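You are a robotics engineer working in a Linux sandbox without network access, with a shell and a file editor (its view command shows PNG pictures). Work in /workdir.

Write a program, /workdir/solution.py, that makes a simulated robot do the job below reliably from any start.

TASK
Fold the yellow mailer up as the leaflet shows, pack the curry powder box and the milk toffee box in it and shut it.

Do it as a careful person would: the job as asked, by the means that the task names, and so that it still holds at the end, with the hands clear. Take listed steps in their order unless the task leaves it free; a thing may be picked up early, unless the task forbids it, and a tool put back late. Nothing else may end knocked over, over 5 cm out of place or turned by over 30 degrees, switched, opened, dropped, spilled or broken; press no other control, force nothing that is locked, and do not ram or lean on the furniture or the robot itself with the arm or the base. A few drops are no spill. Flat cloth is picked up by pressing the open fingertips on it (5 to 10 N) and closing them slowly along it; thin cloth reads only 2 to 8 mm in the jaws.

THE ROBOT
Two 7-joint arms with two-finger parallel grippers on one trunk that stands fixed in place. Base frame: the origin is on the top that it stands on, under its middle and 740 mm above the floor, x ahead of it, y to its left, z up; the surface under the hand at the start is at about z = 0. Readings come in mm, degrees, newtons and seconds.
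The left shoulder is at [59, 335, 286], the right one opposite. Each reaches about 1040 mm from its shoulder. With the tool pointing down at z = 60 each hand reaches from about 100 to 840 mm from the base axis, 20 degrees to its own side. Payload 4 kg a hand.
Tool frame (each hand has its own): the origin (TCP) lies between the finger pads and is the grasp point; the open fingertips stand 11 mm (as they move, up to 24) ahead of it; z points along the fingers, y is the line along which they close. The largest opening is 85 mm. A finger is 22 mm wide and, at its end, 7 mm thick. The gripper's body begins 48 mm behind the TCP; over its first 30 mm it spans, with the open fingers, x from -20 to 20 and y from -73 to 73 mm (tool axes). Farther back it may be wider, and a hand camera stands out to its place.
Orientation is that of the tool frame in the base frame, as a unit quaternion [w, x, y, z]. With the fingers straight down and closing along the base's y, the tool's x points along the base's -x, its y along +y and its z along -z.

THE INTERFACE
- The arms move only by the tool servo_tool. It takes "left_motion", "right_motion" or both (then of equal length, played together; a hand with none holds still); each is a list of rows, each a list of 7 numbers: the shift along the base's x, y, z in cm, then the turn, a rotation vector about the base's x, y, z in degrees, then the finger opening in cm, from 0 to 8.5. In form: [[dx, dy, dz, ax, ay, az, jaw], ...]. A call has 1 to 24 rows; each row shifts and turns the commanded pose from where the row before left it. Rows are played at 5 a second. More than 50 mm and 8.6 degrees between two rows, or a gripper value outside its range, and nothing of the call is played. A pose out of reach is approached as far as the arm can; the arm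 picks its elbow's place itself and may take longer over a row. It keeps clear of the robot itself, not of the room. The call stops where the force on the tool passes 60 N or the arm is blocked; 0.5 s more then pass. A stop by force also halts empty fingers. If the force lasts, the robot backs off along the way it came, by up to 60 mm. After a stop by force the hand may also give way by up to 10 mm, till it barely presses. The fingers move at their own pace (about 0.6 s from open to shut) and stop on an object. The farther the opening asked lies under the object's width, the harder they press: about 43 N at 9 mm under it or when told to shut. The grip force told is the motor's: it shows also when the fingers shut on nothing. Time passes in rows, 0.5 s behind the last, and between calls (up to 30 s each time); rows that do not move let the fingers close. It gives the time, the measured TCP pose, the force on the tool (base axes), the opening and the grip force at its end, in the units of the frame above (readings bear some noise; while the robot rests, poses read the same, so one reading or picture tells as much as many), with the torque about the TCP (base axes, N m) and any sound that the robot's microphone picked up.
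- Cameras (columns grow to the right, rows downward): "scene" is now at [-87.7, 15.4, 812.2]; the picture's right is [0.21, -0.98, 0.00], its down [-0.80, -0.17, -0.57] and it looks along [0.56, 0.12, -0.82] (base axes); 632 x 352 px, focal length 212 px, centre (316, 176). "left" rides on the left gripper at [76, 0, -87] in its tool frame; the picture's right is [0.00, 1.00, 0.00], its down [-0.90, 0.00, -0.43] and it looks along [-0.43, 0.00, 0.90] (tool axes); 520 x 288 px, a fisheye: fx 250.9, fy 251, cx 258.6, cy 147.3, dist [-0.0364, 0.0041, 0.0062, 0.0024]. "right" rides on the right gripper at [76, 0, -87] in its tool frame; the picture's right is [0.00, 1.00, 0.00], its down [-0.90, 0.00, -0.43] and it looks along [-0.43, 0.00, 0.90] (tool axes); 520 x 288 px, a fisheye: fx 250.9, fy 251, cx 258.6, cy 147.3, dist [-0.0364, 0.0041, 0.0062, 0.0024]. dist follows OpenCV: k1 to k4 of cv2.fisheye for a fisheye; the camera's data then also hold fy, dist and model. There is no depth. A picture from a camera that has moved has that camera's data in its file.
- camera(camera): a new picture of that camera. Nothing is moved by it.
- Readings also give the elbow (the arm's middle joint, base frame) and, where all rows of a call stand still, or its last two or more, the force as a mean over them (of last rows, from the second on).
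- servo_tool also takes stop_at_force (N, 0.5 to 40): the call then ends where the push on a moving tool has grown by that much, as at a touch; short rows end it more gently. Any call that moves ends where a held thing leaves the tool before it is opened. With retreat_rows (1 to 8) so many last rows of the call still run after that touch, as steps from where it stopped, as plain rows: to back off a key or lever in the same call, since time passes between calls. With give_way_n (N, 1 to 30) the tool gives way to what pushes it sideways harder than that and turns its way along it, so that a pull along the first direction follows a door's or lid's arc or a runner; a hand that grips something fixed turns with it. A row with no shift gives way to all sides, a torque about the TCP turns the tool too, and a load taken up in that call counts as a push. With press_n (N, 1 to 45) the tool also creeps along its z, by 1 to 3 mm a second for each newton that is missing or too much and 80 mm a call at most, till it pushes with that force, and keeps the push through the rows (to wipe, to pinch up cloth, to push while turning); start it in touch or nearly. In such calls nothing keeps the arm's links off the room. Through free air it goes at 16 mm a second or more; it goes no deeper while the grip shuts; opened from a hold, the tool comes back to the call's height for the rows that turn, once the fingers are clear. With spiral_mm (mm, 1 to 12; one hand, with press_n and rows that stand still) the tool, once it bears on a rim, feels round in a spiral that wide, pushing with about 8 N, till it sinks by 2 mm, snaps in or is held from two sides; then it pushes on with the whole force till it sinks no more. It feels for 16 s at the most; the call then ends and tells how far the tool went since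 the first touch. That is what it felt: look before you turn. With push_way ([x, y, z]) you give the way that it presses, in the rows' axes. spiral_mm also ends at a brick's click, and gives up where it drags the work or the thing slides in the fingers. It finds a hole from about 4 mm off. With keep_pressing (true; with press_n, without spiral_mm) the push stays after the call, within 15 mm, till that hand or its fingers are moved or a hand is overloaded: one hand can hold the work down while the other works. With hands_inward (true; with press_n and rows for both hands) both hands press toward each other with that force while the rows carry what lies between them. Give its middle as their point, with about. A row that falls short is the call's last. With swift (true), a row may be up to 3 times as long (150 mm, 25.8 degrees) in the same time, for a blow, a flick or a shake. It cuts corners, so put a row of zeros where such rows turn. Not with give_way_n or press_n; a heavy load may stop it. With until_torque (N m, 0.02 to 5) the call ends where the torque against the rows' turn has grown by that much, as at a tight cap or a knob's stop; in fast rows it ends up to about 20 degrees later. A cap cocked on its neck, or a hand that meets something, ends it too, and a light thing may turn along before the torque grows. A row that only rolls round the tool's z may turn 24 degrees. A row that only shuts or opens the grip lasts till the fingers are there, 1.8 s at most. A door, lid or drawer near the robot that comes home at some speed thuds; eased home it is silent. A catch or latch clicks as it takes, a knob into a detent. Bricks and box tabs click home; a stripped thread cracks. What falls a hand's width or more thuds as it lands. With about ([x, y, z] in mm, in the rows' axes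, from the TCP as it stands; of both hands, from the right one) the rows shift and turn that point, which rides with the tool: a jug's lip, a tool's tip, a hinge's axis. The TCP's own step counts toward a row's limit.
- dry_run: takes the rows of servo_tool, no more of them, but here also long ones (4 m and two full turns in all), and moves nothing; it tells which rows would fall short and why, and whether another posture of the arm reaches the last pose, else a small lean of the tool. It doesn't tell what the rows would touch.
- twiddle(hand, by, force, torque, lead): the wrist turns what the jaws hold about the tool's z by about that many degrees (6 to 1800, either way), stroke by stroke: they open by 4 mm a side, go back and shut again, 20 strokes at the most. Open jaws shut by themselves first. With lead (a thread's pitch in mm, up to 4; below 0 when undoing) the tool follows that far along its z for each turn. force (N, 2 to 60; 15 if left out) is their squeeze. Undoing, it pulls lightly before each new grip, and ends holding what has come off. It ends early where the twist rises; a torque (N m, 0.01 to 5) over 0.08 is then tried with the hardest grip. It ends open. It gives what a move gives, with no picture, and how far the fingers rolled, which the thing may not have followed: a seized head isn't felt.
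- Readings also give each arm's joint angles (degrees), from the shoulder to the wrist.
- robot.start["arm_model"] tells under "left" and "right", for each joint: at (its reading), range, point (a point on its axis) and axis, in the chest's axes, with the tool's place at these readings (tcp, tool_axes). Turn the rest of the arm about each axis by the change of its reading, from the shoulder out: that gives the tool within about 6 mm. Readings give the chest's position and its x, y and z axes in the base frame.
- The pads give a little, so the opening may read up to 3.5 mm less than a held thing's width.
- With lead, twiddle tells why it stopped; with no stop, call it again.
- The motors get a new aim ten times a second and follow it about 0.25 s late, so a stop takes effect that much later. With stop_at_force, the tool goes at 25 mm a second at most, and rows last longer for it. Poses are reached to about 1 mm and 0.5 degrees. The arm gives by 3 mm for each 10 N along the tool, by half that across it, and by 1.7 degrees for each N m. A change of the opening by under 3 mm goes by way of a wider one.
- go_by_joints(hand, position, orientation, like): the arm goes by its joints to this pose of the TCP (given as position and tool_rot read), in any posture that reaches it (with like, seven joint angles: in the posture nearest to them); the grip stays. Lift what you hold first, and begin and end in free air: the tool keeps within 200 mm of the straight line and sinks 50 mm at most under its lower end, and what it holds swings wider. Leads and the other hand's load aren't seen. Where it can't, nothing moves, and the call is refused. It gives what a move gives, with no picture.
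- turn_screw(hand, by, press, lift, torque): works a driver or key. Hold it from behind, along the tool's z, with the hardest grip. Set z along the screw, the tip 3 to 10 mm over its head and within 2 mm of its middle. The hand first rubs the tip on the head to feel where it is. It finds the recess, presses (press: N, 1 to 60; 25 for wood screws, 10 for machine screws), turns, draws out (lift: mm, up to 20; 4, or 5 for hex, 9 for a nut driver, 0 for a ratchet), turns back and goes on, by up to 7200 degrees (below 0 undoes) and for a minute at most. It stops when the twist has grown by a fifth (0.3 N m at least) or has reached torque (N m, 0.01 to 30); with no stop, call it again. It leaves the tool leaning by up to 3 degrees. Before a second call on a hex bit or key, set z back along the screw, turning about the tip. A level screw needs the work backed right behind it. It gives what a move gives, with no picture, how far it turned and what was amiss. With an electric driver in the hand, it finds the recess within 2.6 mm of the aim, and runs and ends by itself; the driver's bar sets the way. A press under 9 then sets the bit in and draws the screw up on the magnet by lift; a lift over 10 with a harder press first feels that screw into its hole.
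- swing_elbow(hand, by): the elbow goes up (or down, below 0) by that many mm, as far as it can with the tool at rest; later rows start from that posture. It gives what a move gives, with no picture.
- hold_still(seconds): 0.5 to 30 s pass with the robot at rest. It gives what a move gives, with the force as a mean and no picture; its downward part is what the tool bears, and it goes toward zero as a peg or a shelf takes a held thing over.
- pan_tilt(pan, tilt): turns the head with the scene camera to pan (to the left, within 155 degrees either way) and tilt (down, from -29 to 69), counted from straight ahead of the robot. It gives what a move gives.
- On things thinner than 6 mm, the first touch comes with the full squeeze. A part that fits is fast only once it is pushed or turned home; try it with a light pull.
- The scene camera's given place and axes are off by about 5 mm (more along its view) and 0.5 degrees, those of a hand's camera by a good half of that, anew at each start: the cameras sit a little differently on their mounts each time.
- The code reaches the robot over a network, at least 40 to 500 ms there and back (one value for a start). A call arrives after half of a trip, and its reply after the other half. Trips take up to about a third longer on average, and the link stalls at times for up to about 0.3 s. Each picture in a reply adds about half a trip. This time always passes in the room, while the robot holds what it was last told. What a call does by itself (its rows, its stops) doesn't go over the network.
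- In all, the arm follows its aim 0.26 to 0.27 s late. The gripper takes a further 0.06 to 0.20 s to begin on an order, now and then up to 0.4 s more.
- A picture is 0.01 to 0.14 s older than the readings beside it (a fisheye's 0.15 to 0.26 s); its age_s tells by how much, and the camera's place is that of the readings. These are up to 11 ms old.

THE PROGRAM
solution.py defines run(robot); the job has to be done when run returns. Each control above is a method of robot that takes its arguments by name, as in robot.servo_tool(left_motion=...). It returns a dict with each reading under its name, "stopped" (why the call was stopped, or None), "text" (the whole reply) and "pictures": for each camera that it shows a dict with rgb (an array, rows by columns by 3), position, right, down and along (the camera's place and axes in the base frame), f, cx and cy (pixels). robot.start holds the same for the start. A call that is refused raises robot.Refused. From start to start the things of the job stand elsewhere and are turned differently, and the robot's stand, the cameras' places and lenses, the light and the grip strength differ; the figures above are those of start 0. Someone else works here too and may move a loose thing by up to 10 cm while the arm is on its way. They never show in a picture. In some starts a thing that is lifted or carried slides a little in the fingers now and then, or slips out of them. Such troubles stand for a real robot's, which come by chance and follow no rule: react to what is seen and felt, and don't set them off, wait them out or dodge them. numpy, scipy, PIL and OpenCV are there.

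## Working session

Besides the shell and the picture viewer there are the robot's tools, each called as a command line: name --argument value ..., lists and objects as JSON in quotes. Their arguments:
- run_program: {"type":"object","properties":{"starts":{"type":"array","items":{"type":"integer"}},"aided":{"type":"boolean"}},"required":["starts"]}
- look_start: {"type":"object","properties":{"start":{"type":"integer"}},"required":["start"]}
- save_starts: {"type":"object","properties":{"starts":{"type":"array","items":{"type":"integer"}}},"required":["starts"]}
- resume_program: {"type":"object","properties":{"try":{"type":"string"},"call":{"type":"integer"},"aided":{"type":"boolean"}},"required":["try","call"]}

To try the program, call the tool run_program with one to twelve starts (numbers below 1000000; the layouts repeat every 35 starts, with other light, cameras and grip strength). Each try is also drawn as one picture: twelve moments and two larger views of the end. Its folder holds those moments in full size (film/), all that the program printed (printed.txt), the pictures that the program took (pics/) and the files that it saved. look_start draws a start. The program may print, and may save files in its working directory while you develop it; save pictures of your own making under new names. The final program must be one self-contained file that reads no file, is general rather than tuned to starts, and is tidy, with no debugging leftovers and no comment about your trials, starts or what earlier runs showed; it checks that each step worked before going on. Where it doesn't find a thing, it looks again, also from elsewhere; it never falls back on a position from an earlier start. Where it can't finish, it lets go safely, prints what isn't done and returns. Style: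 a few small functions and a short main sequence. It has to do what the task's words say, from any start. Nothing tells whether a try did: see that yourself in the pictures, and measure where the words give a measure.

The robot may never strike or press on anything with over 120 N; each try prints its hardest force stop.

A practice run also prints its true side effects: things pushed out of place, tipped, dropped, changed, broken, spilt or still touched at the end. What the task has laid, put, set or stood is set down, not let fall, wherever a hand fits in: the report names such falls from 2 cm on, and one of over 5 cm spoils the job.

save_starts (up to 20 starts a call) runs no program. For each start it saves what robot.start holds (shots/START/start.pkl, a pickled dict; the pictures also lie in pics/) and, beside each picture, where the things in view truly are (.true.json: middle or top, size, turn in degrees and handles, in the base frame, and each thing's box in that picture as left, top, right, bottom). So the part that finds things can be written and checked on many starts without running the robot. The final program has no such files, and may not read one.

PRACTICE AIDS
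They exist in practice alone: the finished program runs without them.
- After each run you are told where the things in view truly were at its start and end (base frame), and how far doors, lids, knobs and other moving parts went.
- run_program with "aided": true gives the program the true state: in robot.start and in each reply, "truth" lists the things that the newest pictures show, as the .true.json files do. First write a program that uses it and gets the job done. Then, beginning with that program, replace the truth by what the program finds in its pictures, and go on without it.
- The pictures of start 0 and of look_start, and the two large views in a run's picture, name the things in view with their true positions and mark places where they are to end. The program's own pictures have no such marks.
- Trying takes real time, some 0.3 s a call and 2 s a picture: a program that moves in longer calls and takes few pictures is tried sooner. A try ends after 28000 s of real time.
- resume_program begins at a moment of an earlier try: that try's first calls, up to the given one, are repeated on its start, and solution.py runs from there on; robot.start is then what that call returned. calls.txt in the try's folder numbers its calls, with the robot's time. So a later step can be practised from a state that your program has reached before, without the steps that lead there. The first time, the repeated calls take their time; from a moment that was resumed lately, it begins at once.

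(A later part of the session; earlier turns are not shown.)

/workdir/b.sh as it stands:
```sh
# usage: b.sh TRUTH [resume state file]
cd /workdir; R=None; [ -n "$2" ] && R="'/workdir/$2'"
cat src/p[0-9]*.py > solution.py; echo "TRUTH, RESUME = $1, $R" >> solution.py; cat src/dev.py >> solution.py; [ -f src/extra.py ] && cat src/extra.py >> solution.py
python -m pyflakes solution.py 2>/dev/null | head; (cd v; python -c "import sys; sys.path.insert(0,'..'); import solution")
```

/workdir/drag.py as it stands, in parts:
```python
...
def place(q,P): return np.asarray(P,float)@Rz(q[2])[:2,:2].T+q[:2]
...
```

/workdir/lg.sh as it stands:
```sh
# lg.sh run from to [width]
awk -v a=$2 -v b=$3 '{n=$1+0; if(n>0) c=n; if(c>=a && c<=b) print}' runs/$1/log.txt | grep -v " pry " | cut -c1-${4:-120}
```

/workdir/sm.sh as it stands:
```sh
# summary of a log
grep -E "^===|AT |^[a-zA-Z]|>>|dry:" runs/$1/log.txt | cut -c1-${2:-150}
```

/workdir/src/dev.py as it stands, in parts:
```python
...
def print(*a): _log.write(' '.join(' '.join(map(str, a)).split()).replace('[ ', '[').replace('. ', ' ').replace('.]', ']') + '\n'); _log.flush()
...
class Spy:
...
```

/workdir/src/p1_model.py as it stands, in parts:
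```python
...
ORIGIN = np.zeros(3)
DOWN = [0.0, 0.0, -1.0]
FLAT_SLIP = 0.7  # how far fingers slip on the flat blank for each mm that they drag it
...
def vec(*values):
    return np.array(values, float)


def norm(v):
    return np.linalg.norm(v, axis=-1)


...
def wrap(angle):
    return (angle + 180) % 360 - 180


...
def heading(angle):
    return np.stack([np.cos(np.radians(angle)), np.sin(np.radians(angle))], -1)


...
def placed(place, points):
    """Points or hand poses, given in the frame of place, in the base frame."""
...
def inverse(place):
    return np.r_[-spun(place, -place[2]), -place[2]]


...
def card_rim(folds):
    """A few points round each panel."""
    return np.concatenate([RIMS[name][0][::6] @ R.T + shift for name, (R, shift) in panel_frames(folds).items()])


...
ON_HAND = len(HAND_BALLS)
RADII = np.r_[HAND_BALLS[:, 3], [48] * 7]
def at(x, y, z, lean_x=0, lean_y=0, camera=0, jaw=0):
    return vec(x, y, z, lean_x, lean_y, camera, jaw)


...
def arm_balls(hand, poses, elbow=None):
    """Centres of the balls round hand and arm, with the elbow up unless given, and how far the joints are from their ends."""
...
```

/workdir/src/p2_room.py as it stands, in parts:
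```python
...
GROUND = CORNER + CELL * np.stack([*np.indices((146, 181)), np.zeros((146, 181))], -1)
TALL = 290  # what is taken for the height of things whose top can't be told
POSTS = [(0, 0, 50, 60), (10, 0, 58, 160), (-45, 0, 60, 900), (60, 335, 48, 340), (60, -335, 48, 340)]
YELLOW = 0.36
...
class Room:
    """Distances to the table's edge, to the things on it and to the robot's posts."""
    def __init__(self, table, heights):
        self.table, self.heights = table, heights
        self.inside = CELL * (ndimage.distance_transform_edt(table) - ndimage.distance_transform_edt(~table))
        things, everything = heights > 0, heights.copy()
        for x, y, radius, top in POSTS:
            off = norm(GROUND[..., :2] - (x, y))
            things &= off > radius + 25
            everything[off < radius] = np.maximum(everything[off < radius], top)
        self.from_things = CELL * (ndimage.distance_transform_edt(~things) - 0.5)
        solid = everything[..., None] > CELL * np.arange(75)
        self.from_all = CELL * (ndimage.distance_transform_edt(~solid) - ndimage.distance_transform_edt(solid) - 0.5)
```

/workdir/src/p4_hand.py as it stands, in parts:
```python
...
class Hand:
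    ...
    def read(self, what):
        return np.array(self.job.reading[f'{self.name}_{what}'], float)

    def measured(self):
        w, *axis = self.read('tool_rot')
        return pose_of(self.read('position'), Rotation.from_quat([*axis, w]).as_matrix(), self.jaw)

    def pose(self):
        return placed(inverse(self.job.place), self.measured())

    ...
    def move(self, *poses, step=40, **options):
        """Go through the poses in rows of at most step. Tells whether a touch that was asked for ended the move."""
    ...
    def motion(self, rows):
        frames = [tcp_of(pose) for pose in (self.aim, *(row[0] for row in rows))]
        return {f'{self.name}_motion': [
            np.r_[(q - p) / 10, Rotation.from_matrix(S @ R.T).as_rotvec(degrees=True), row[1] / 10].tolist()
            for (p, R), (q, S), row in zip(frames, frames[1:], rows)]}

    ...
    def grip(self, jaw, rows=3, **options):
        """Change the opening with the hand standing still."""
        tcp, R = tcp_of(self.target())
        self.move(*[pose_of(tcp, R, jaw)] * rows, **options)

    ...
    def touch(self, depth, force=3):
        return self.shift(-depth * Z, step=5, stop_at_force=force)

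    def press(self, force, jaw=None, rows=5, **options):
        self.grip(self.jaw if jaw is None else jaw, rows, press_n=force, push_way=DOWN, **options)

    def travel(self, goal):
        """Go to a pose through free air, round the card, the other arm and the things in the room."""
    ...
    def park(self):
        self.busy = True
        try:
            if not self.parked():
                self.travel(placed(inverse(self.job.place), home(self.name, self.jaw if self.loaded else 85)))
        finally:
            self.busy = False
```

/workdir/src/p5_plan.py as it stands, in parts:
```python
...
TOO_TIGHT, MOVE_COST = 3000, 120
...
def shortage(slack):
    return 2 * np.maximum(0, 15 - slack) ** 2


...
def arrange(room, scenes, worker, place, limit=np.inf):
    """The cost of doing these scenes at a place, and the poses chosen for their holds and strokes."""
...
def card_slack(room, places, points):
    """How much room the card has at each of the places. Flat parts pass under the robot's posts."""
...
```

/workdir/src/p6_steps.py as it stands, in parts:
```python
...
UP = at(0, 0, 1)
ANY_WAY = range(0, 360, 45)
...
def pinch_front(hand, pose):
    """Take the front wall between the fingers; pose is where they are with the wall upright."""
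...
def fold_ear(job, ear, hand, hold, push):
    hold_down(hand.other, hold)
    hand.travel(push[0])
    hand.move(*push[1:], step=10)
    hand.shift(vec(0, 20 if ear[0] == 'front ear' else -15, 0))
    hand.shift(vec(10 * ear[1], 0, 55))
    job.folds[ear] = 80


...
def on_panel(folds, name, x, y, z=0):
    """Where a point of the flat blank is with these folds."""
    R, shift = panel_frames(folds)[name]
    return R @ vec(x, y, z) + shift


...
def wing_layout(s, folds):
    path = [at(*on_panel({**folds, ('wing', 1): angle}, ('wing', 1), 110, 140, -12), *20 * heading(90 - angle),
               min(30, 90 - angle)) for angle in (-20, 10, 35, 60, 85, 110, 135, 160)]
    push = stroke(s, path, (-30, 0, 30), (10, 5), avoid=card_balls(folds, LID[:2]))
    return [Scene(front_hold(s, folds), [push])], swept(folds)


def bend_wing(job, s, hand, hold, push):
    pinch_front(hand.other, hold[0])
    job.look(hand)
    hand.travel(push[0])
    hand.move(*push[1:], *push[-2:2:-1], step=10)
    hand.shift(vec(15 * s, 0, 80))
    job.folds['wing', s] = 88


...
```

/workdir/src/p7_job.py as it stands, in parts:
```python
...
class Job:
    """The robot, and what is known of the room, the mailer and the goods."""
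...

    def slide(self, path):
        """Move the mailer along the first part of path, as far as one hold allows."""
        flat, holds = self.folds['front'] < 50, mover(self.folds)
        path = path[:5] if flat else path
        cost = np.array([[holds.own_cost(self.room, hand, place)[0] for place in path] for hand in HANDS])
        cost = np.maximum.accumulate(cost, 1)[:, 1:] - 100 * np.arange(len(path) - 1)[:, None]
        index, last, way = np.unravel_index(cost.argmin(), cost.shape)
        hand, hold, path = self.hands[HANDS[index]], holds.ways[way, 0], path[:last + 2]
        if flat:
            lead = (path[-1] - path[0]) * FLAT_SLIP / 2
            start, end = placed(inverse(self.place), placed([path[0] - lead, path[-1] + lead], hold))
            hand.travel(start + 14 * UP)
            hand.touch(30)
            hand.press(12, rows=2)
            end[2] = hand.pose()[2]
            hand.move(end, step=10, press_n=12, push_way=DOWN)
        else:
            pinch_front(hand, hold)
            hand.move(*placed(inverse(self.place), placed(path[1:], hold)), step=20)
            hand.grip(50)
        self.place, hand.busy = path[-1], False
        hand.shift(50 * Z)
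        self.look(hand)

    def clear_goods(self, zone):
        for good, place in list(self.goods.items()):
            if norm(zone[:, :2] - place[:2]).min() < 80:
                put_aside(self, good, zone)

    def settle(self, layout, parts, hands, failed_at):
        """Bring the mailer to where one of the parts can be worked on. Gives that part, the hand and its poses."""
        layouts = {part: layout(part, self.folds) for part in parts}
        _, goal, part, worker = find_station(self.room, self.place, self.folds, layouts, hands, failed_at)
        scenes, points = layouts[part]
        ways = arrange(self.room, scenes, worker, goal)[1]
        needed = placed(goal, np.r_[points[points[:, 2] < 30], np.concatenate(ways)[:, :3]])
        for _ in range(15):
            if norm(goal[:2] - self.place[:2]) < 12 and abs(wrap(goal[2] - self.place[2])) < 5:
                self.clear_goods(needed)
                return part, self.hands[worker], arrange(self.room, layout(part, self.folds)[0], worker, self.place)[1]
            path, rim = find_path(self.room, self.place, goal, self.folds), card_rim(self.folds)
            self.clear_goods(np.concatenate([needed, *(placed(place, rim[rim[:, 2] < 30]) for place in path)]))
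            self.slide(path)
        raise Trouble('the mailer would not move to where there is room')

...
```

```bash
cd /workdir; ./lg.sh 071_start12 686 800 170; ls runs/071_start12 | tr '\n' ' '; nproc; free -g
```

```text
686 touch L[-20 5 4] f[0 2 1] j47.9 | B=84
687 grip L[-20 4 7] f[-0 1 -0] j60.0 | m[-2 0 0 0]
688 set_down L[-19 5 91] f[0 0 -1] j60.0 |
692 LOOK [324 295 67] F=90 B=84 L=4 fe+=89 be+=89 o+=90 t+=89 i+=90 fe-=89 be-=89 o-=90 t-=90 i-=89
=== 11 bending the wings
696 pinch_front L[0 -52 30] f[-1 1 0] j2.9 |
697 slide L[-64 -33 30] f[1 0 0] j2.9 | m[-20 -6 -60 0]
698 grip L[-64 -34 33] f[-1 -1 -1] j50.4 |
699 slide L[-1 -53 84] f[1 -0 -1] j50.4 | m[-1 -1 0 0]
703 LOOK [323 274 7] F=90 B=84 L=5 fe+=89 be+=89 o+=90 t+=89 i+=90 fe-=89 be-=89 o-=90 t-=90 i-=89
703 AT [323 274 7] 1 left [-15 0 180] [-7 19 30] t=1344 cpu=5
712 pinch_front R[-46 -53 40] f[0 -0 2] j2.7 |
718 LOOK [323 273 7] F=90 B=84 L=5 fe+=89 be+=89 o+=90 t+=89 i+=90 fe-=89 be-=89 o-=90 t-=90 i-=89
724 bend_wing L[55 31 90] f[1 -0 1] | w+=146 m[-2 1 1 0]
725 bend_wing L[104 35 91] f[0 0 -0] | w+=78 m[0 0 0 0]
726 bend_wing L[119 34 170] f[1 0 0] |
727 grip R[-46 -52 41] f[-0 0 0] j26.7 |
728 let_go R[-45 -52 47] f[-1 -1 0] j26.7 |
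729 let_go R[-45 -53 84] f[0 0 0] j26.7 |
741 LOOK [323 273 7] F=90 B=84 L=4 fe+=89 be+=89 w+=78 o+=90 t+=88 i+=91 fe-=89 be-=89 o-=90 t-=90 i-=90
745 pinch_front L[1 -53 30] f[0 -1 2] j2.9 | m[-0 -2 0 0]
746 slide L[-44 -85 30] f[-0 1 -0] j2.9 | m[-45 -34 0 0]
747 grip L[-45 -85 32] f[0 0 0] j49.8 |
748 slide L[-0 -51 82] f[0 -1 -0] j49.8 | m[-1 1 0 0]
752 LOOK [282 234 7] F=90 B=84 L=5 fe+=89 be+=89 w+=78 o+=90 t+=88 i+=91 fe-=89 be-=89 o-=90 t-=90 i-=90
752 AT [282 234 7] 1 left [-15 0 180] [-7 19 30] t=1452 cpu=4
761 pinch_front R[-45 -52 40] f[-1 -1 2] j3.0 | t+=88
768 LOOK [282 234 7] F=90 B=84 L=5 fe+=89 be+=89 w+=78 o+=90 t+=88 i+=91 fe-=89 be-=89 o-=90 t-=90 i-=90
773 bend_wing L[57 30 91] f[1 -0 -0] | w+=141
774 bend_wing L[103 36 90] f[-0 0 0] | w+=81
775 bend_wing L[118 34 171] f[-0 0 1] |
776 grip R[-45 -51 40] f[0 -0 -0] j26.7 |
777 let_go R[-45 -50 46] f[-1 -1 0] j26.7 |
778 let_go R[-46 -52 84] f[0 -0 0] j26.7 |
792 LOOK [282 234 7] F=90 B=84 L=4 fe+=89 be+=89 w+=81 o+=90 t+=88 i+=91 fe-=89 be-=89 o-=90 t-=90 i-=90
796 pinch_front L[-2 -52 29] f[0 -0 1] j2.9 |
797 slide L[68 114 30] f[-1 -0 -0] j2.9 | m[118 126 -75 0]
798 grip L[68 114 33] f[-1 1 -1] j50.1 |
799 slide L[1 -51 84] f[1 0 0] j50.1 | m[2 1 0 0]
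calls.txt film film.png good076.pkl good632.pkl good655.pkl good677.pkl log.txt look026.pkl look068.pkl look100.pkl look111.pkl look166.pkl look183.pkl look207.pkl look221.pkl look235.pkl look253.pkl look264.pkl look278.pkl look295.pkl look309.pkl look328.pkl look339.pkl look351.pkl look372.pkl look386.pkl look397.pkl look416.pkl look426.pkl look464.pkl look474.pkl look488.pkl look515.pkl look525.pkl look537.pkl look580.pkl look595.pkl look625.pkl look652.pkl look673.pkl look692.pkl look703.pkl look718.pkl look741.pkl look752.pkl look768.pkl look792.pkl look804.pkl look815.pkl look833.pkl pics printed.txt solution.py state014.pkl state068.pkl state100.pkl state166.pkl state207.pkl state221.pkl state253.pkl state264.pkl state295.pkl state328.pkl state339.pkl state372.pkl state386.pkl state416.pkl state464.pkl state474.pkl state515.pkl state525.pkl state580.pkl state642.pkl state652.pkl state673.pkl state692.pkl state703.pkl state741.pkl state752.pkl state792.pkl state804.pkl survey.pkl 2
               total        used        free      shared  buff/cache   available
Mem:               3           0           3           0           0           3
Swap:              0           0           0
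```

View /workdir/runs/071_start12/film.png

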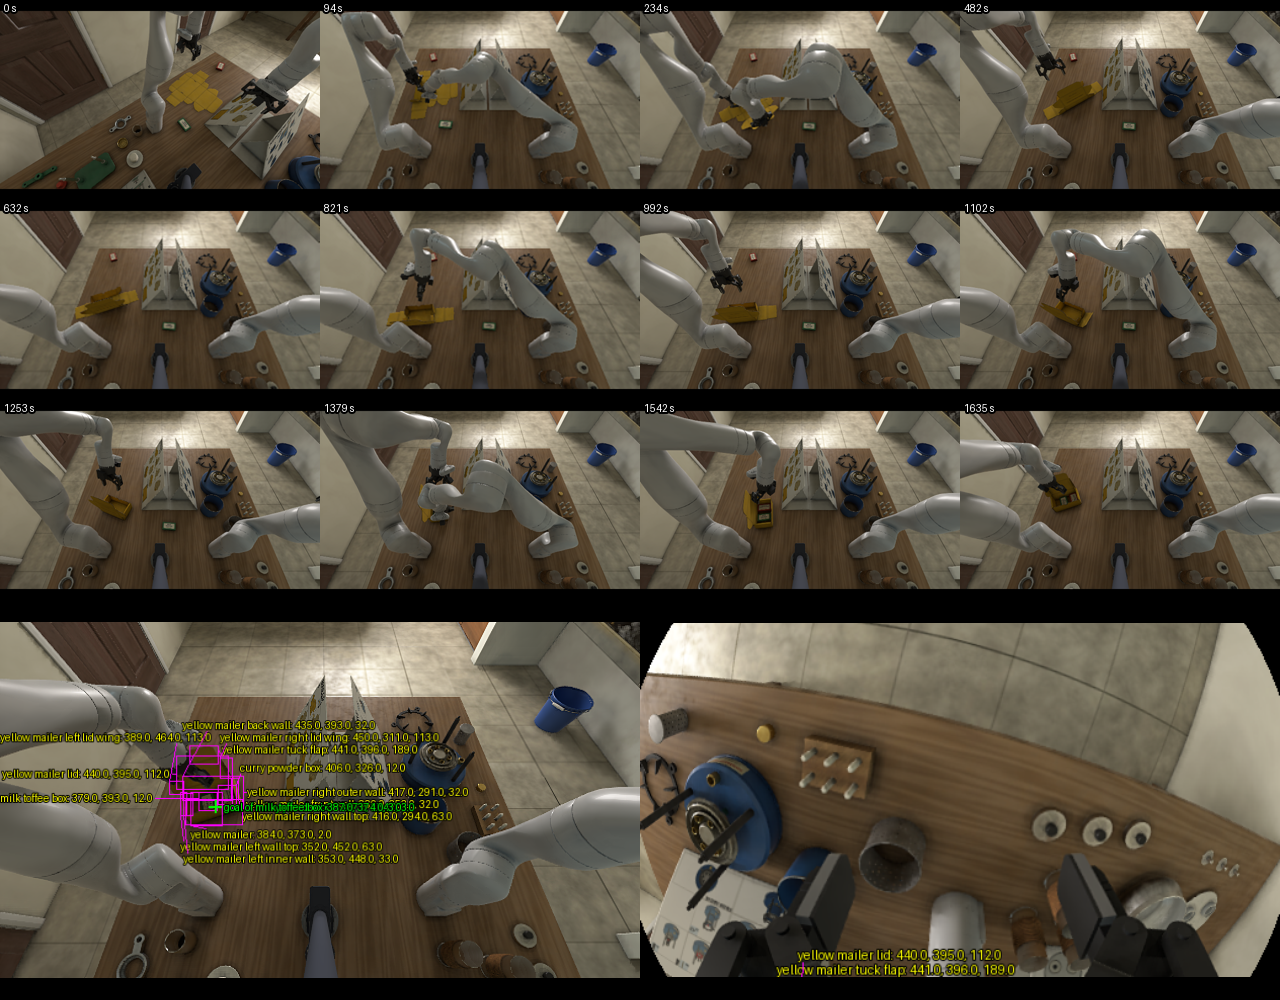

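```bash
cd /workdir; python - <<'E'
import re
s=open('src/p6_steps.py').read()
s=s.replace("""    path = [at(*on_panel({**folds, ('wing', 1): angle}, ('wing', 1), 110, 140, -12), *20 * heading(90 - angle),
               min(30, 90 - angle)) for angle in (-20, 10, 35, 60, 85, 110, 135, 160)]""","""    path = [at(*on_panel({**folds, ('wing', 1): angle}, ('wing', 1), 110, 140, -12), *20 * heading(90 - angle),
               np.clip(90 - angle, -75, 30)) for angle in (-20, 10, 35, 60, 85, 110, 135, 160, 182)]""")
s=s.replace("""    hand.move(*push[1:], *push[-2:2:-1], step=10)
""","""    hand.move(*push[1:], step=10)
    hand.grip(0, 15)
    hand.move(*push[-2:2:-1], step=10)
""")
open('src/p6_steps.py','w').write(s)
E
echo "FAILS = 2" > src/extra.py; ./b.sh True runs/071_start12/state703.pkl
```

```text
(no output)
```

resume_program --try "071_start12" --call 703 --aided true

```text
start 12: the program ran to its end; ended at 1324 s after 0 calls; force stops 1, the hardest at 68 N; side effects: none; picture: runs/072_start12/film.png
truly, at the start (base frame, mm): yellow mailer middle [466.0, 427.0, 2.0], turned -174.0 degrees; curry powder box middle [843.0, 416.0, 9.0], turned 21.0 degrees; yellow mailer inside top [466.0, 423.0, 3.0], turned -174.0 degrees; milk toffee box middle [213.0, 219.0, 9.0], turned -95.0 degrees; leaflet middle [530.0, 46.0, 133.0], turned 180.0 degrees; yellow mailer front wall middle [457.0, 509.0, 2.0], turned to 0.0 degrees (shut 90.0, open 0.0); yellow mailer right front ear middle [350.0, 496.0, 2.0], turned to -0.0 degrees (shut 90.0, open 0.0); yellow mailer right outer wall middle [348.0, 414.0, 2.0], turned to -0.0 degrees (shut 90.0, open 0.0); yellow mailer right wall top middle [314.0, 411.0, 2.0], turned to -0.0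 degrees (shut 90.0, open 0.0); yellow mailer back wall middle [475.0, 346.0, 2.0], turned to -0.0 degrees (shut 90.0, open 0.0); yellow mailer right back ear middle [368.0, 336.0, 2.0], turned to 0.0 degrees (shut 90.0, open 0.0); yellow mailer right inner wall middle [281.0, 407.0, 2.0], turned to -0.0 degrees (shut 90.0, open 0.0); yellow mailer left front ear middle [564.0, 519.0, 2.0], turned to -0.0 degrees (shut 90.0, open 0.0); yellow mailer left outer wall middle [584.0, 440.0, 2.0], turned to -0.0 degrees (shut 90.0, open 0.0); yellow mailer left back ear middle [581.0, 359.0, 2.0], turned to 0.0 degrees (shut 90.0, open 0.0); yellow mailer left wall top middle [618.0, 444.0, 2.0], turned to -0.0 degrees (shut 90.0, open 0.0)
truly, at the end (base frame, mm): yellow mailer middle [271.0, 472.0, 18.0], turned 42.0 degrees; curry powder box middle [347.0, 337.0, 9.0], turned -23.0 degrees; yellow mailer inside top [268.0, 475.0, 18.0], turned 42.0 degrees; milk toffee box middle [313.0, 274.0, 9.0], turned -22.0 degrees; yellow mailer left front ear middle [217.0, 373.0, 61.0], turned to 13.4 degrees (shut 90.0, open 0.0); yellow mailer front wall middle [300.0, 440.0, 62.0], turned to 85.6 degrees (shut 90.0, open 0.0); yellow mailer left outer wall middle [182.0, 393.0, 19.0], turned to 0.2 degrees (shut 90.0, open 0.0); leaflet middle [533.0, 34.0, 133.0], turned -179.0 degrees; yellow mailer left wall top middle [157.0, 370.0, 19.0], turned to -0.1 degrees (shut 90.0, open 0.0); yellow mailer left inner wall middle [132.0, 348.0, 19.0], turned to -0.1 degrees (shut 90.0, open 0.0); yellow mailer right front ear middle [360.0, 518.0, 56.0], turned to 57.9 degrees (shut 90.0, open 0.0); yellow mailer left back ear middle [139.0, 459.0, 3.0], turned to -2.9 degrees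 (shut 90.0, open 0.0); wide pierced sleeve middle [195.0, -455.0, 38.0], turned 0.0 degrees; yellow mailer right outer wall middle [360.0, 551.0, 17.0], turned to 0.1 degrees (shut 90.0, open 0.0); yellow mailer back wall middle [218.0, 531.0, 3.0], turned to 16.7 degrees (shut 90.0, open 0.0); yellow mailer right wall top middle [386.0, 573.0, 16.0], turned to 0.3 degrees (shut 90.0, open 0.0)
truly, parts that move: yellow mailer front wall turns from 90 (shut) to 0 (open) degrees: 0 at the start, 0 to 161.1 on the way, 85.6 at the end; yellow mailer right front ear turns from 90 (shut) to 0 (open) degrees: -0 at the start, -78.2 to 96.7 on the way, 57.9 at the end; yellow mailer right outer wall turns from 90 (shut) to 0 (open) degrees: -0 at the start, -0.2 to 1.2 on the way, 0.1 at the end; yellow mailer right wall top turns from 90 (shut) to 0 (open) degrees: -0 at the start, -0 to 1.3 on the way, 0.3 at the end; yellow mailer back wall turns from 90 (shut) to 0 (open) degrees: -0 at the start, -0.1 to 146.6 on the way, 16.7 at the end; yellow mailer right back ear turns from 90 (shut) to 0 (open) degrees: 0 at the start, -23.7 to 172 on the way, 67.9 at the end; yellow mailer right inner wall turns from 90 (shut) to 0 (open) degrees: -0 at the start, -0.1 to -0 on the way, -0.1 at the end; yellow mailer left front ear turns from 90 (shut) to 0 (open) degrees: -0 at the start, -78.2 to 14.1 on the way, 13.4 at the end
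```

```bash
cd /workdir; ls runs/072_start12; cat runs/072_start12/log.txt | tail -20; cat runs/072_start12/printed.txt | tail; tail -3 runs/072_start12/calls.txt; sed -n '700,704p' runs/071_start12/calls.txt | cut -c1-200
```

```text
calls.txt
film
film.png
log.txt
pics
printed.txt
solution.py
Traceback (most recent call last):
  File "solution.py", line 1410, in run
    try: _run(Spy(robot))
         ~~~~^^^^^^^^^^^^
  File "solution.py", line 1304, in run
    build_box(job)
    ~~~~~~~~~^^^^^
  File "solution.py", line 1283, in build_box
    job.do('locking a side', roll_layout, roll_side, [max(sides, key=lambda s: job.folds['outer', s])], locked)
                                                      ~~~^^^^^^^^^^^^^^^^^^^^^^^^^^^^^^^^^^^^^^^^^^^^
ValueError: max() iterable argument is empty
END cpu 4
701 1323.1 s servo_tool
702 1323.3 s camera
703 1323.6 s camera
700 1341.2 s dry_run
701 1344.2 s servo_tool
702 1344.4 s camera
703 1344.7 s camera
704 1345.1 s dry_run
```

View /workdir/runs/072_start12/film.png

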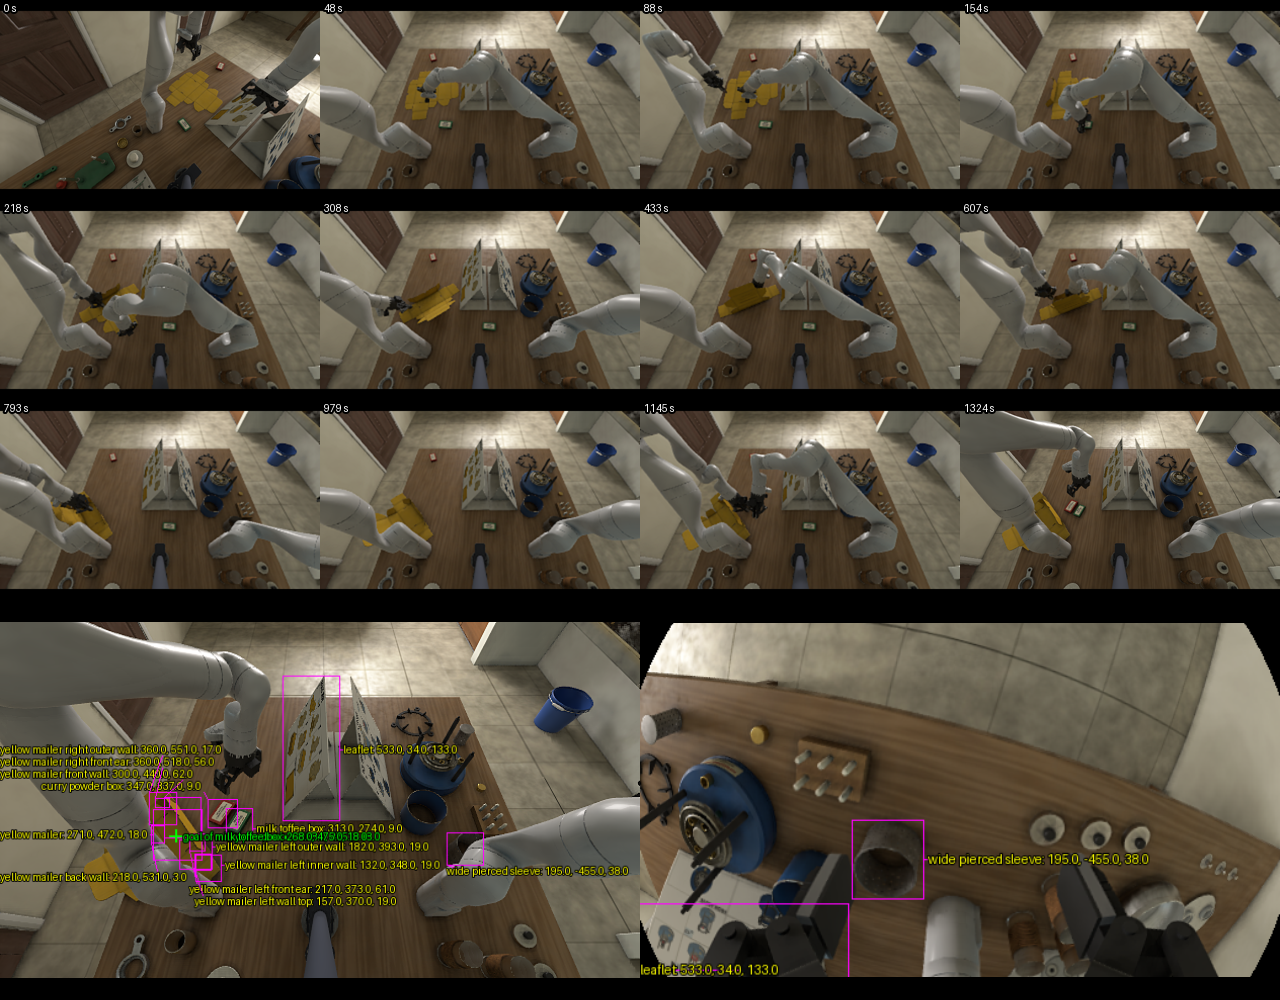

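```bash
cd /workdir; ls runs | tail -14 | tr '\n' ' '; for r in 070_start19 071_start25 070_start24; do echo "--- $r"; ./sm.sh $r 170 | tail -32; done
```

```text
065_start24 065_start25 066_start24 067_start12 067_start24 067_start25 068_start12 069_start12 070_start0 070_start12 070_start24 071_start12 071_start25 072_start12 --- 070_start19
--- 071_start25
=== 1 folding the front wall
folding the front wall: the mailer would not move to where there is room
folding the front wall: the mailer would not move to where there is room
END cpu 88
--- 070_start24
=== 1 folding the front wall
>> heard: thud
folding the front wall: the milk toffee box slipped out of the fingers
80 AT [259 -13 91] -1 left [10 20 0] [0 0 -90] [-20 -20 180] t=230 cpu=31
=== 2 lifting the lid
152 AT [219 -114 -15] 1 left [10 -10 315] [0 0 90] [0 25 0] t=380 cpu=5
=== 3 folding the back wall
254 AT [200 -114 -44] 1 left [30 0 0] [0 25 90] t=578 cpu=7
=== 4 folding the ears
329 AT [232 -40 50] ('front ear', 1) right [-20 0 180] [0 -25 270] t=758 cpu=12
365 AT [232 -40 50] ('front ear', -1) right [20 0 0] [5 -25 -90] t=830 cpu=0
424 AT [232 121 4] ('back ear', 1) left [-20 0 180] [30 0 325] t=971 cpu=10
dry: left hand would fall short: row 5 (row 5: the arm would meet the robot's body; short by 45.0 mm and 3.0 degree
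dry: left hand would fall short: row 6 (row 6: the arm would meet the robot's body; short by 40.0 mm and 3.0 degree
dry: left hand would fall short: row 6 (row 6: the arm would meet the robot's body; short by 25.0 mm and 3.0 degree
509 AT [271 221 94] ('back ear', -1) right [10 -10 -45] [-30 0 -145] t=1173 cpu=9
=== 5 raising a side
543 AT [271 221 94] -1 right [10 -10 -45] [0 0 0] [-25 0 -90] t=1244 cpu=0
=== 6 locking a side
616 AT [230 120 169] -1 left [0 30 -90] [-25 -6 -90] [0 -20 -90] [0 -14 -90] t=1388 cpu=2
locking a side: the walls did not come upright
667 AT [238 111 169] -1 left [0 28 -90] [-25 -6 -90] [0 -20 -90] [0 -14 -90] t=1496 cpu=4
locking a side: the walls did not come upright
END cpu 123grep: runs/070_start19/log.txt: No such file or directory
```

```bash
cd /workdir; ls -d runs/*start19 runs/*start15; r=$(ls -d runs/*start19 | tail -1); tail -22 $r/log.txt | cut -c1-170; echo; ./lg.sh 071_start25 0 140 130 | head -50
```

```text
runs/003_start15
runs/064_start19
runs/065_start19
1 travel L[150 680 335][-0 0 75] | m[83 163 -78 0]
5 true_survey |
7 true_survey |
9 true_survey |
=== 1 folding the front wall
13 travel R[111 -10 169][0 0 135] j70.5 | m[0 0 0 0]
16 touch R[-6 3 3] f[1 0 2] j70.5 |
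17 grip R[-7 3 3] f[2 -2 12] j71.4 |
18 slide R[4 19 3] f[-1 2 2] j70.4 | m[1 4 -2 0]
>> stopped in row 11 (right hand): the arm was blocked (arm near the robot's body); the commanded pose is now the measured one
Not finished: the right arm was stopped: stopped in row 11 (right hand): the arm was blocked (arm near the robot's body); the commanded pose is now the measured one
19 grip L[-492 173 335] f[0 1 -0] |
20 grip R[5 18 7] f[0 -0 -0] |
21 let_go R[5 18 13] f[-1 0 -0] |
22 let_go R[5 18 85] f[0 1 -0] |
END cpu 20

2 travel R[216 -476 376][0 -0 1] | m[536 473 155 0]
8 true_survey |
10 true_survey |
12 true_survey |
=== 1 folding the front wall
17 travel L[-256 -80 84][-6 30 -80] | m[0 0 0 0]
21 pick_up L[-258 -79 15] f[-0 0 0] |
22 grip L[-258 -83 9] f[-1 1 3] j54.4 |
23 pick_up L[-257 -84 37] f[0 0 0] j54.4 |
27 touch L[-283 125 9] f[-0 -0 -0] j54.4 |
28 grip L[-282 127 12] f[-1 -0 1] j67.0 |
29 set_down L[-281 128 47] f[1 -0 -0] j67.0 |
33 touch L[-1 -8 3] f[-1 0 0] j70.1 |
34 grip L[-0 -7 3] f[2 1 12] j70.8 |
35 slide L[-4 65 2] f[0 -4 13] j71.7 | m[-5 41 6 0]
36 slide L[3 25 17] f[1 0 0] j69.9 | m[-6 -1 -9 0]
40 LOOK [522 433 161]
45 touch L[-2 10 3] f[0 -0 -0] j70.5 |
46 grip L[-3 10 3] f[2 2 12] j71.4 |
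47 slide L[2 11 3] f[-2 0 10] j71.4 |
48 slide L[0 9 18] f[-0 1 2] j70.4 | m[-6 -2 -9 0]
54 LOOK [522 434 161]
58 touch L[-1 8 3] f[0 0 1] j70.5 |
59 grip L[-1 7 3] f[3 2 13] j71.6 |
60 slide L[1 12 3] f[-3 -1 9] j71.6 |
61 slide L[-0 11 13] f[-0 1 2] j70.6 | m[-5 -1 -9 0]
65 LOOK [521 433 161]
70 touch L[-1 11 3] f[-1 -1 1] j70.7 |
71 grip L[-2 11 3] f[2 1 13] j71.6 |
72 slide L[1 13 3] f[-1 1 10] j71.2 |
73 slide L[-1 10 19] f[-1 -1 3] j70.3 | m[-5 -2 -9 0]
79 LOOK [521 434 161]
82 touch L[-2 10 3] f[0 1 2] j70.5 |
83 grip L[-3 9 3] f[2 2 11] j71.5 |
84 slide L[1 12 3] f[-3 -1 10] j71.5 |
85 slide L[-0 9 19] f[-1 -1 3] j70.6 | m[-4 -2 -9 0]
89 LOOK [520 434 161]
93 touch L[0 9 3] f[1 1 2] j70.2 |
94 grip L[-0 9 3] f[3 2 12] j71.6 |
95 slide L[-0 10 3] f[1 -1 10] j71.6 |
96 slide L[-1 9 19] f[-2 -0 3] j70.3 | m[-4 -1 -9 0]
100 LOOK [520 433 161]
105 touch L[1 9 3] f[1 -0 2] j70.5 |
106 grip L[1 9 3] f[3 3 13] j71.5 |
107 slide L[1 9 3] f[0 -2 10] j71.1 |
108 slide L[-2 9 19] f[-1 1 2] j70.1 | m[-4 -1 -8 0]
114 LOOK [520 433 162]
120 touch L[-1 10 3] f[-1 0 1] j70.6 |
121 grip L[-2 10 3] f[3 2 13] j71.4 |
122 slide L[1 10 3] f[-1 0 12] j71.4 |
```

```bash
cd /workdir; cat > src/extra.py <<'E'
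def run(robot):
    spy = Spy(robot); job = Job(spy); out = []
    everywhere = np.ones(GROUND.shape[:2], bool); job.room = Room(everywhere, 0 * everywhere)
    job.place = vec(2000, 0, 0)
    for h in job.hands.values(): h.park()
    job.place = ORIGIN
    H = job.hands['right']; H.travel(at(400, -200, 200, camera=0))
    for lean in ((0, 0), (-25, 0), (25, 0)):
      for cam in (0, 90, 180):
        for y in (-220, -150, -80, 0, 80, 150, 220, 300):
            H.aim = H.measured()
            line = [at(x, y, 30, *lean, cam) for x in range(380, -61, -20)]
            r = robot.dry_run(**H.motion([(p, 0, 0) for p in line]))
            m = re.search(r'row (\d+): ([^;]*); short by ([\d.]+) mm', r['text'])
            out.append((lean, cam, y, m and (int(m[1]), m[2], float(m[3])), r['text']))
    pickle.dump(out, open('probe.pkl', 'wb'))
E
./b.sh True
```

```text
(no output)
```

run_program --starts '[12]' --aided true

```text
start 12: the program ran to its end; ended at 38 s after 81 calls; force stops 0; side effects: none; picture: runs/073_start12/film.png
truly, at the start (base frame, mm): yellow mailer middle [466.0, 427.0, 2.0], turned -174.0 degrees; curry powder box middle [843.0, 416.0, 9.0], turned 21.0 degrees; yellow mailer inside top [466.0, 423.0, 3.0], turned -174.0 degrees; milk toffee box middle [213.0, 219.0, 9.0], turned -95.0 degrees; leaflet middle [530.0, 46.0, 133.0], turned 180.0 degrees; yellow mailer front wall middle [457.0, 509.0, 2.0], turned to 0.0 degrees (shut 90.0, open 0.0); yellow mailer right front ear middle [350.0, 496.0, 2.0], turned to -0.0 degrees (shut 90.0, open 0.0); yellow mailer right outer wall middle [348.0, 414.0, 2.0], turned to -0.0 degrees (shut 90.0, open 0.0); yellow mailer right wall top middle [314.0, 411.0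, 2.0], turned to -0.0 degrees (shut 90.0, open 0.0); yellow mailer back wall middle [475.0, 346.0, 2.0], turned to -0.0 degrees (shut 90.0, open 0.0); yellow mailer right back ear middle [368.0, 336.0, 2.0], turned to 0.0 degrees (shut 90.0, open 0.0); yellow mailer right inner wall middle [281.0, 407.0, 2.0], turned to -0.0 degrees (shut 90.0, open 0.0); yellow mailer left front ear middle [564.0, 519.0, 2.0], turned to -0.0 degrees (shut 90.0, open 0.0); yellow mailer left outer wall middle [584.0, 440.0, 2.0], turned to -0.0 degrees (shut 90.0, open 0.0); yellow mailer left back ear middle [581.0, 359.0, 2.0], turned to 0.0 degrees (shut 90.0, open 0.0); yellow mailer left wall top middle [618.0, 444.0, 2.0], turned to -0.0 degrees (shut 90.0, open 0.0)
truly, at the end (base frame, mm): yellow mailer middle [466.0, 427.0, 2.0], turned -174.0 degrees; curry powder box middle [843.0, 416.0, 9.0], turned 21.0 degrees; yellow mailer inside top [466.0, 423.0, 3.0], turned -174.0 degrees; milk toffee box middle [213.0, 219.0, 9.0], turned -95.0 degrees; leaflet middle [530.0, -162.0, 133.0], turned 0.0 degrees; heat shield middle [325.0, -340.0, 46.0], turned 0.0 degrees; leaflet middle [530.0, 46.0, 133.0], turned 180.0 degrees; stove tank middle [530.0, -425.0, 101.0], turned 0.0 degrees; wide pierced sleeve middle [195.0, -455.0, 38.0], turned 0.0 degrees; yellow mailer right front ear middle [350.0, 496.0, 2.0], turned to -0.0 degrees (shut 90.0, open 0.0)
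truly, parts that move: yellow mailer front wall turns from 90 (shut) to 0 (open) degrees: 0 at the start, 0 to 0 on the way, 0 at the end; yellow mailer right front ear turns from 90 (shut) to 0 (open) degrees: -0 at the start, -0 to -0 on the way, -0 at the end; yellow mailer right outer wall turns from 90 (shut) to 0 (open) degrees: -0 at the start, -0 to -0 on the way, -0 at the end; yellow mailer right wall top turns from 90 (shut) to 0 (open) degrees: -0 at the start, -0 to -0 on the way, -0 at the end; yellow mailer back wall turns from 90 (shut) to 0 (open) degrees: -0 at the start, -0 to -0 on the way, -0 at the end; yellow mailer right back ear turns from 90 (shut) to 0 (open) degrees: 0 at the start, 0 to 0 on the way, 0 at the end; yellow mailer right inner wall turns from 90 (shut) to 0 (open) degrees: -0 at the start, -0 to -0 on the way, -0 at the end; yellow mailer left front ear turns from 90 (shut) to 0 (open) degrees: -0 at the start, -0 to -0 on the way, -0 at the end
```

```bash
cd /workdir; cat > v/pr.py <<'E'
import sys, pickle; sys.path.insert(0,'..')
exec(open('../src/p1_model.py').read()); exec(open('../src/p2_room.py').read())
np.set_printoptions(precision=0, suppress=True, linewidth=200)
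out=pickle.load(open('../runs/073_start12/probe.pkl','rb'))
print(out[3][4][:300])
for lean,cam,y,m,t in out:
    if not m: 
        x=-60; why='OK'
    else: x=380-20*(m[0]-1); why=m[1][10:30]
    p=at(x+(m[2] if m else 0),y,30,*lean,cam); c,sl,tw=arm_balls('right',p)
    d=[]
    for px,py,r,top in POSTS[:4]:
        dd=np.hypot(np.maximum(0,norm(c[:,:2]-(px,py))-r),np.maximum(0,c[:,2]-top))-RADII
        d.append((round(dd.min()),int(dd.argmin())))
    if m and m[0]>1 and (cam==0 or lean==(0,0)): print(lean,cam,y,'x',p[0],why,'slack',round(sl),d,'elb',c[ON_HAND+3], 'tw',round(tw))
print(ON_HAND)
E
cd v; python pr.py
```

```text
right hand would fall short: row 17, 18, 19, 20, 21, 22, 23 (row 17: the arm would meet the robot's body; short by 5.0 mm and 0.0 degrees; no clear posture reaches the last pose from here)
(0, 0) 0 -220 x 259.0  its end (1 is at th slack -9 [(251, 8), (228, 8), (235, 22), (481, 8)] elb [ 206. -251.  672.] tw -30
(0, 0) 0 -150 x 182.0  its end (1 is at th slack -17 [(153, 8), (126, 8), (160, 16), (391, 8)] elb [ 151. -196.  673.] tw -57
(0, 0) 0 -80 x 8.0 uld meet the robot's slack 20 [(15, 6), (-18, 8), (-16, 16), (308, 8)] elb [  24. -160.  667.] tw -102
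(0, 0) 0 0 x 65.0 uld meet the robot's slack 76 [(3, 0), (-40, 11), (-2, 16), (224, 8)] elb [  63. -126.  651.] tw -89
(0, 0) 0 80 x 12.0 uld meet the robot's slack 68 [(15, 2), (-18, 4), (-41, 18), (149, 8)] elb [ 32. -90. 627.] tw -97
(0, 0) 0 220 x 92.0 uld meet the robot's slack 78 [(141, 4), (117, 4), (17, 20), (11, 8)] elb [ 78. -21. 565.] tw -87
(0, 0) 0 300 x 169.0 uld meet the robot's slack 73 [(245, 4), (214, 23), (55, 21), (19, 16)] elb [121.  22. 501.] tw -80
(0, 0) 90 -220 x 258.0  its end (1 is at th slack -10 [(232, 12), (202, 12), (235, 22), (444, 12)] elb [ 205. -251.  672.] tw 60
(0, 0) 90 -150 x 181.0  its end (1 is at th slack -18 [(140, 12), (101, 12), (136, 9), (352, 12)] elb [ 151. -196.  673.] tw 33
(0, 0) 90 -80 x 32.0 uld meet the robot's slack 16 [(23, 1), (-28, 12), (-28, 9), (266, 12)] elb [  41. -159.  668.] tw -6
(0, 0) 90 0 x 75.0 uld meet the robot's slack 92 [(10, 1), (-33, 11), (-3, 8), (185, 12)] elb [  69. -126.  651.] tw 3
(0, 0) 90 220 x 141.0 uld meet the robot's slack 124 [(181, 8), (158, 11), (44, 20), (6, 9)] elb [106. -21. 562.] tw 8
(0, 0) 90 300 x 175.0 uld meet the robot's slack 72 [(265, 8), (214, 23), (57, 21), (12, 8)] elb [125.  22. 500.] tw 10
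(0, 0) 180 -220 x 262.0  at its end (1 is at slack -7 [(225, 12), (197, 12), (230, 5), (476, 5)] elb [ 207. -251.  671.] tw 150
(0, 0) 180 -150 x 211.0  at its end (1 is at slack -1 [(146, 12), (111, 12), (148, 5), (396, 5)] elb [ 168. -202.  671.] tw 129
(0, 0) 180 -80 x 160.0 uld meet the robot's slack 33 [(78, 12), (24, 12), (65, 12), (317, 4)] elb [ 127. -164.  665.] tw 111
(0, 0) 180 0 x 257.0 uld meet the robot's slack 45 [(128, 12), (87, 12), (140, 12), (266, 5)] elb [ 178. -134.  637.] tw 120
(-25, 0) 0 -150 x 340.0  its end (1 is at th slack -16 [(246, 13), (191, 14), (174, 16), (404, 16)] elb [ 191. -161.  646.] tw -53
(-25, 0) 0 -80 x 67.0 uld meet the robot's slack 25 [(19, 7), (-18, 8), (-27, 16), (305, 8)] elb [ -46. -134.  641.] tw -116
(-25, 0) 0 0 x 139.0 uld meet the robot's slack 41 [(50, 11), (-21, 11), (-52, 16), (227, 8)] elb [ 16. -97. 631.] tw -96
(-25, 0) 0 80 x 68.0 uld meet the robot's slack 44 [(19, 3), (-18, 4), (-48, 17), (146, 8)] elb [-25. -72. 603.] tw -101
(-25, 0) 0 220 x 141.0 uld meet the robot's slack 62 [(143, 4), (122, 4), (-38, 20), (16, 8)] elb [ 25.  -7. 548.] tw -85
(-25, 0) 0 300 x 310.0 uld meet the other a slack 76 [(295, 23), (209, 22), (54, 21), (14, 16)] elb [123.  30. 486.] tw -66
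(25, 0) 0 -220 x 129.0  its end (1 is at th slack -8 [(181, 8), (159, 8), (197, 8), (455, 8)] elb [ 252. -230.  646.] tw -29
(25, 0) 0 -150 x 69.0  its end (1 is at th slack -9 [(94, 8), (67, 8), (107, 8), (377, 8)] elb [ 198. -165.  646.] tw -52
(25, 0) 0 -80 x -24.0 uld meet the robot's slack 13 [(12, 6), (-18, 8), (-9, 8), (307, 8)] elb [ 108. -119.  644.] tw -79
(25, 0) 0 0 x 64.0 uld meet the robot's slack 94 [(9, 0), (-9, 0), (44, 0), (227, 8)] elb [ 159. -106.  625.] tw -71
(25, 0) 0 80 x -19.0 uld meet the robot's slack 77 [(12, 2), (-18, 4), (-5, 4), (148, 8)] elb [100. -68. 609.] tw -88
(25, 0) 0 220 x 54.0 uld meet the robot's slack 77 [(138, 4), (117, 4), (77, 20), (11, 8)] elb [139.  -9. 540.] tw -88
17
```

```bash
cd /workdir; python - <<'E'
s=open('src/p2_room.py').read()
s=s.replace("POSTS = [(0, 0, 50, 60), (10, 0, 58, 160), (-45, 0, 60, 900), (60, 335, 48, 340), (60, -335, 48, 340)]","POSTS = [(0, 0, 58, 60), (10, 0, 50, 160), (-45, 0, 62, 900), (60, 335, 58, 340), (60, -335, 58, 340)]")
s=s.replace("things &= off > radius + 25","things &= off > radius + 18")
open('src/p2_room.py','w').write(s)
s=open('src/p7_job.py').read()
a=s.index("        if flat:\n            lead"); b=s.index("        else:\n            pinch_front(hand, hold)")
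s=s[:a]+"""        if flat:
            self.drag(hand, hold, path[0], path[-1])
"""+s[b:]
s=s.replace("""    def slide(self, path):""",'''    def drag(self, hand, hold, start, goal):
        """Drag the flat blank under two fingertips. It only turns while it slides, so short ways get a detour."""
        detour = np.clip(2.5 * abs(goal[2] - start[2]) - norm(goal[:2] - start[:2]), 0, 30)
        middles = (start + goal) / 2 + np.c_[detour * heading(np.array(ANY_WAY)), np.zeros(8)]
        middle = middles[card_slack(self.room, middles, card_rim(self.folds)).argmax()]
        lead = (goal - start) * FLAT_SLIP / 2
        poses = placed(inverse(self.place), placed([start - lead, middle, goal + lead], hold))
        hand.travel(poses[0] + 14 * UP)
        hand.touch(30)
        hand.press(12, rows=2)
        poses[:, 2] = hand.pose()[2]
        hand.move(*poses[1:], step=10, press_n=12, push_way=DOWN)

    def slide(self, path):''')
a=s.index("        scenes, points = layouts[part]\n        ways = arrange"); b=s.index("            path, rim = find_path")
s=s[:a]+'''        points = layouts[part][1]

        def judge(place):
            cost, ways = arrange(self.room, layout(part, self.folds)[0], worker, place)
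            return cost + shortage(card_slack(self.room, place[None], points)[0]), ways

        best, ways = judge(goal)
        needed = placed(goal, np.r_[points[points[:, 2] < 30], np.concatenate(ways)[:, :3]])
        for _ in range(15):
            off = norm(goal[:2] - self.place[:2]) + 2 * abs(wrap(goal[2] - self.place[2]))
            cost, ways = judge(self.place)
            if off < 15 or off < 45 and cost < best + MOVE_COST:
                self.clear_goods(needed)
                return part, self.hands[worker], ways
'''+s[b:]
open('src/p7_job.py','w').write(s)
E
echo "FAILS = 3" > src/extra.py; ./b.sh True
```

```text
(no output)
```

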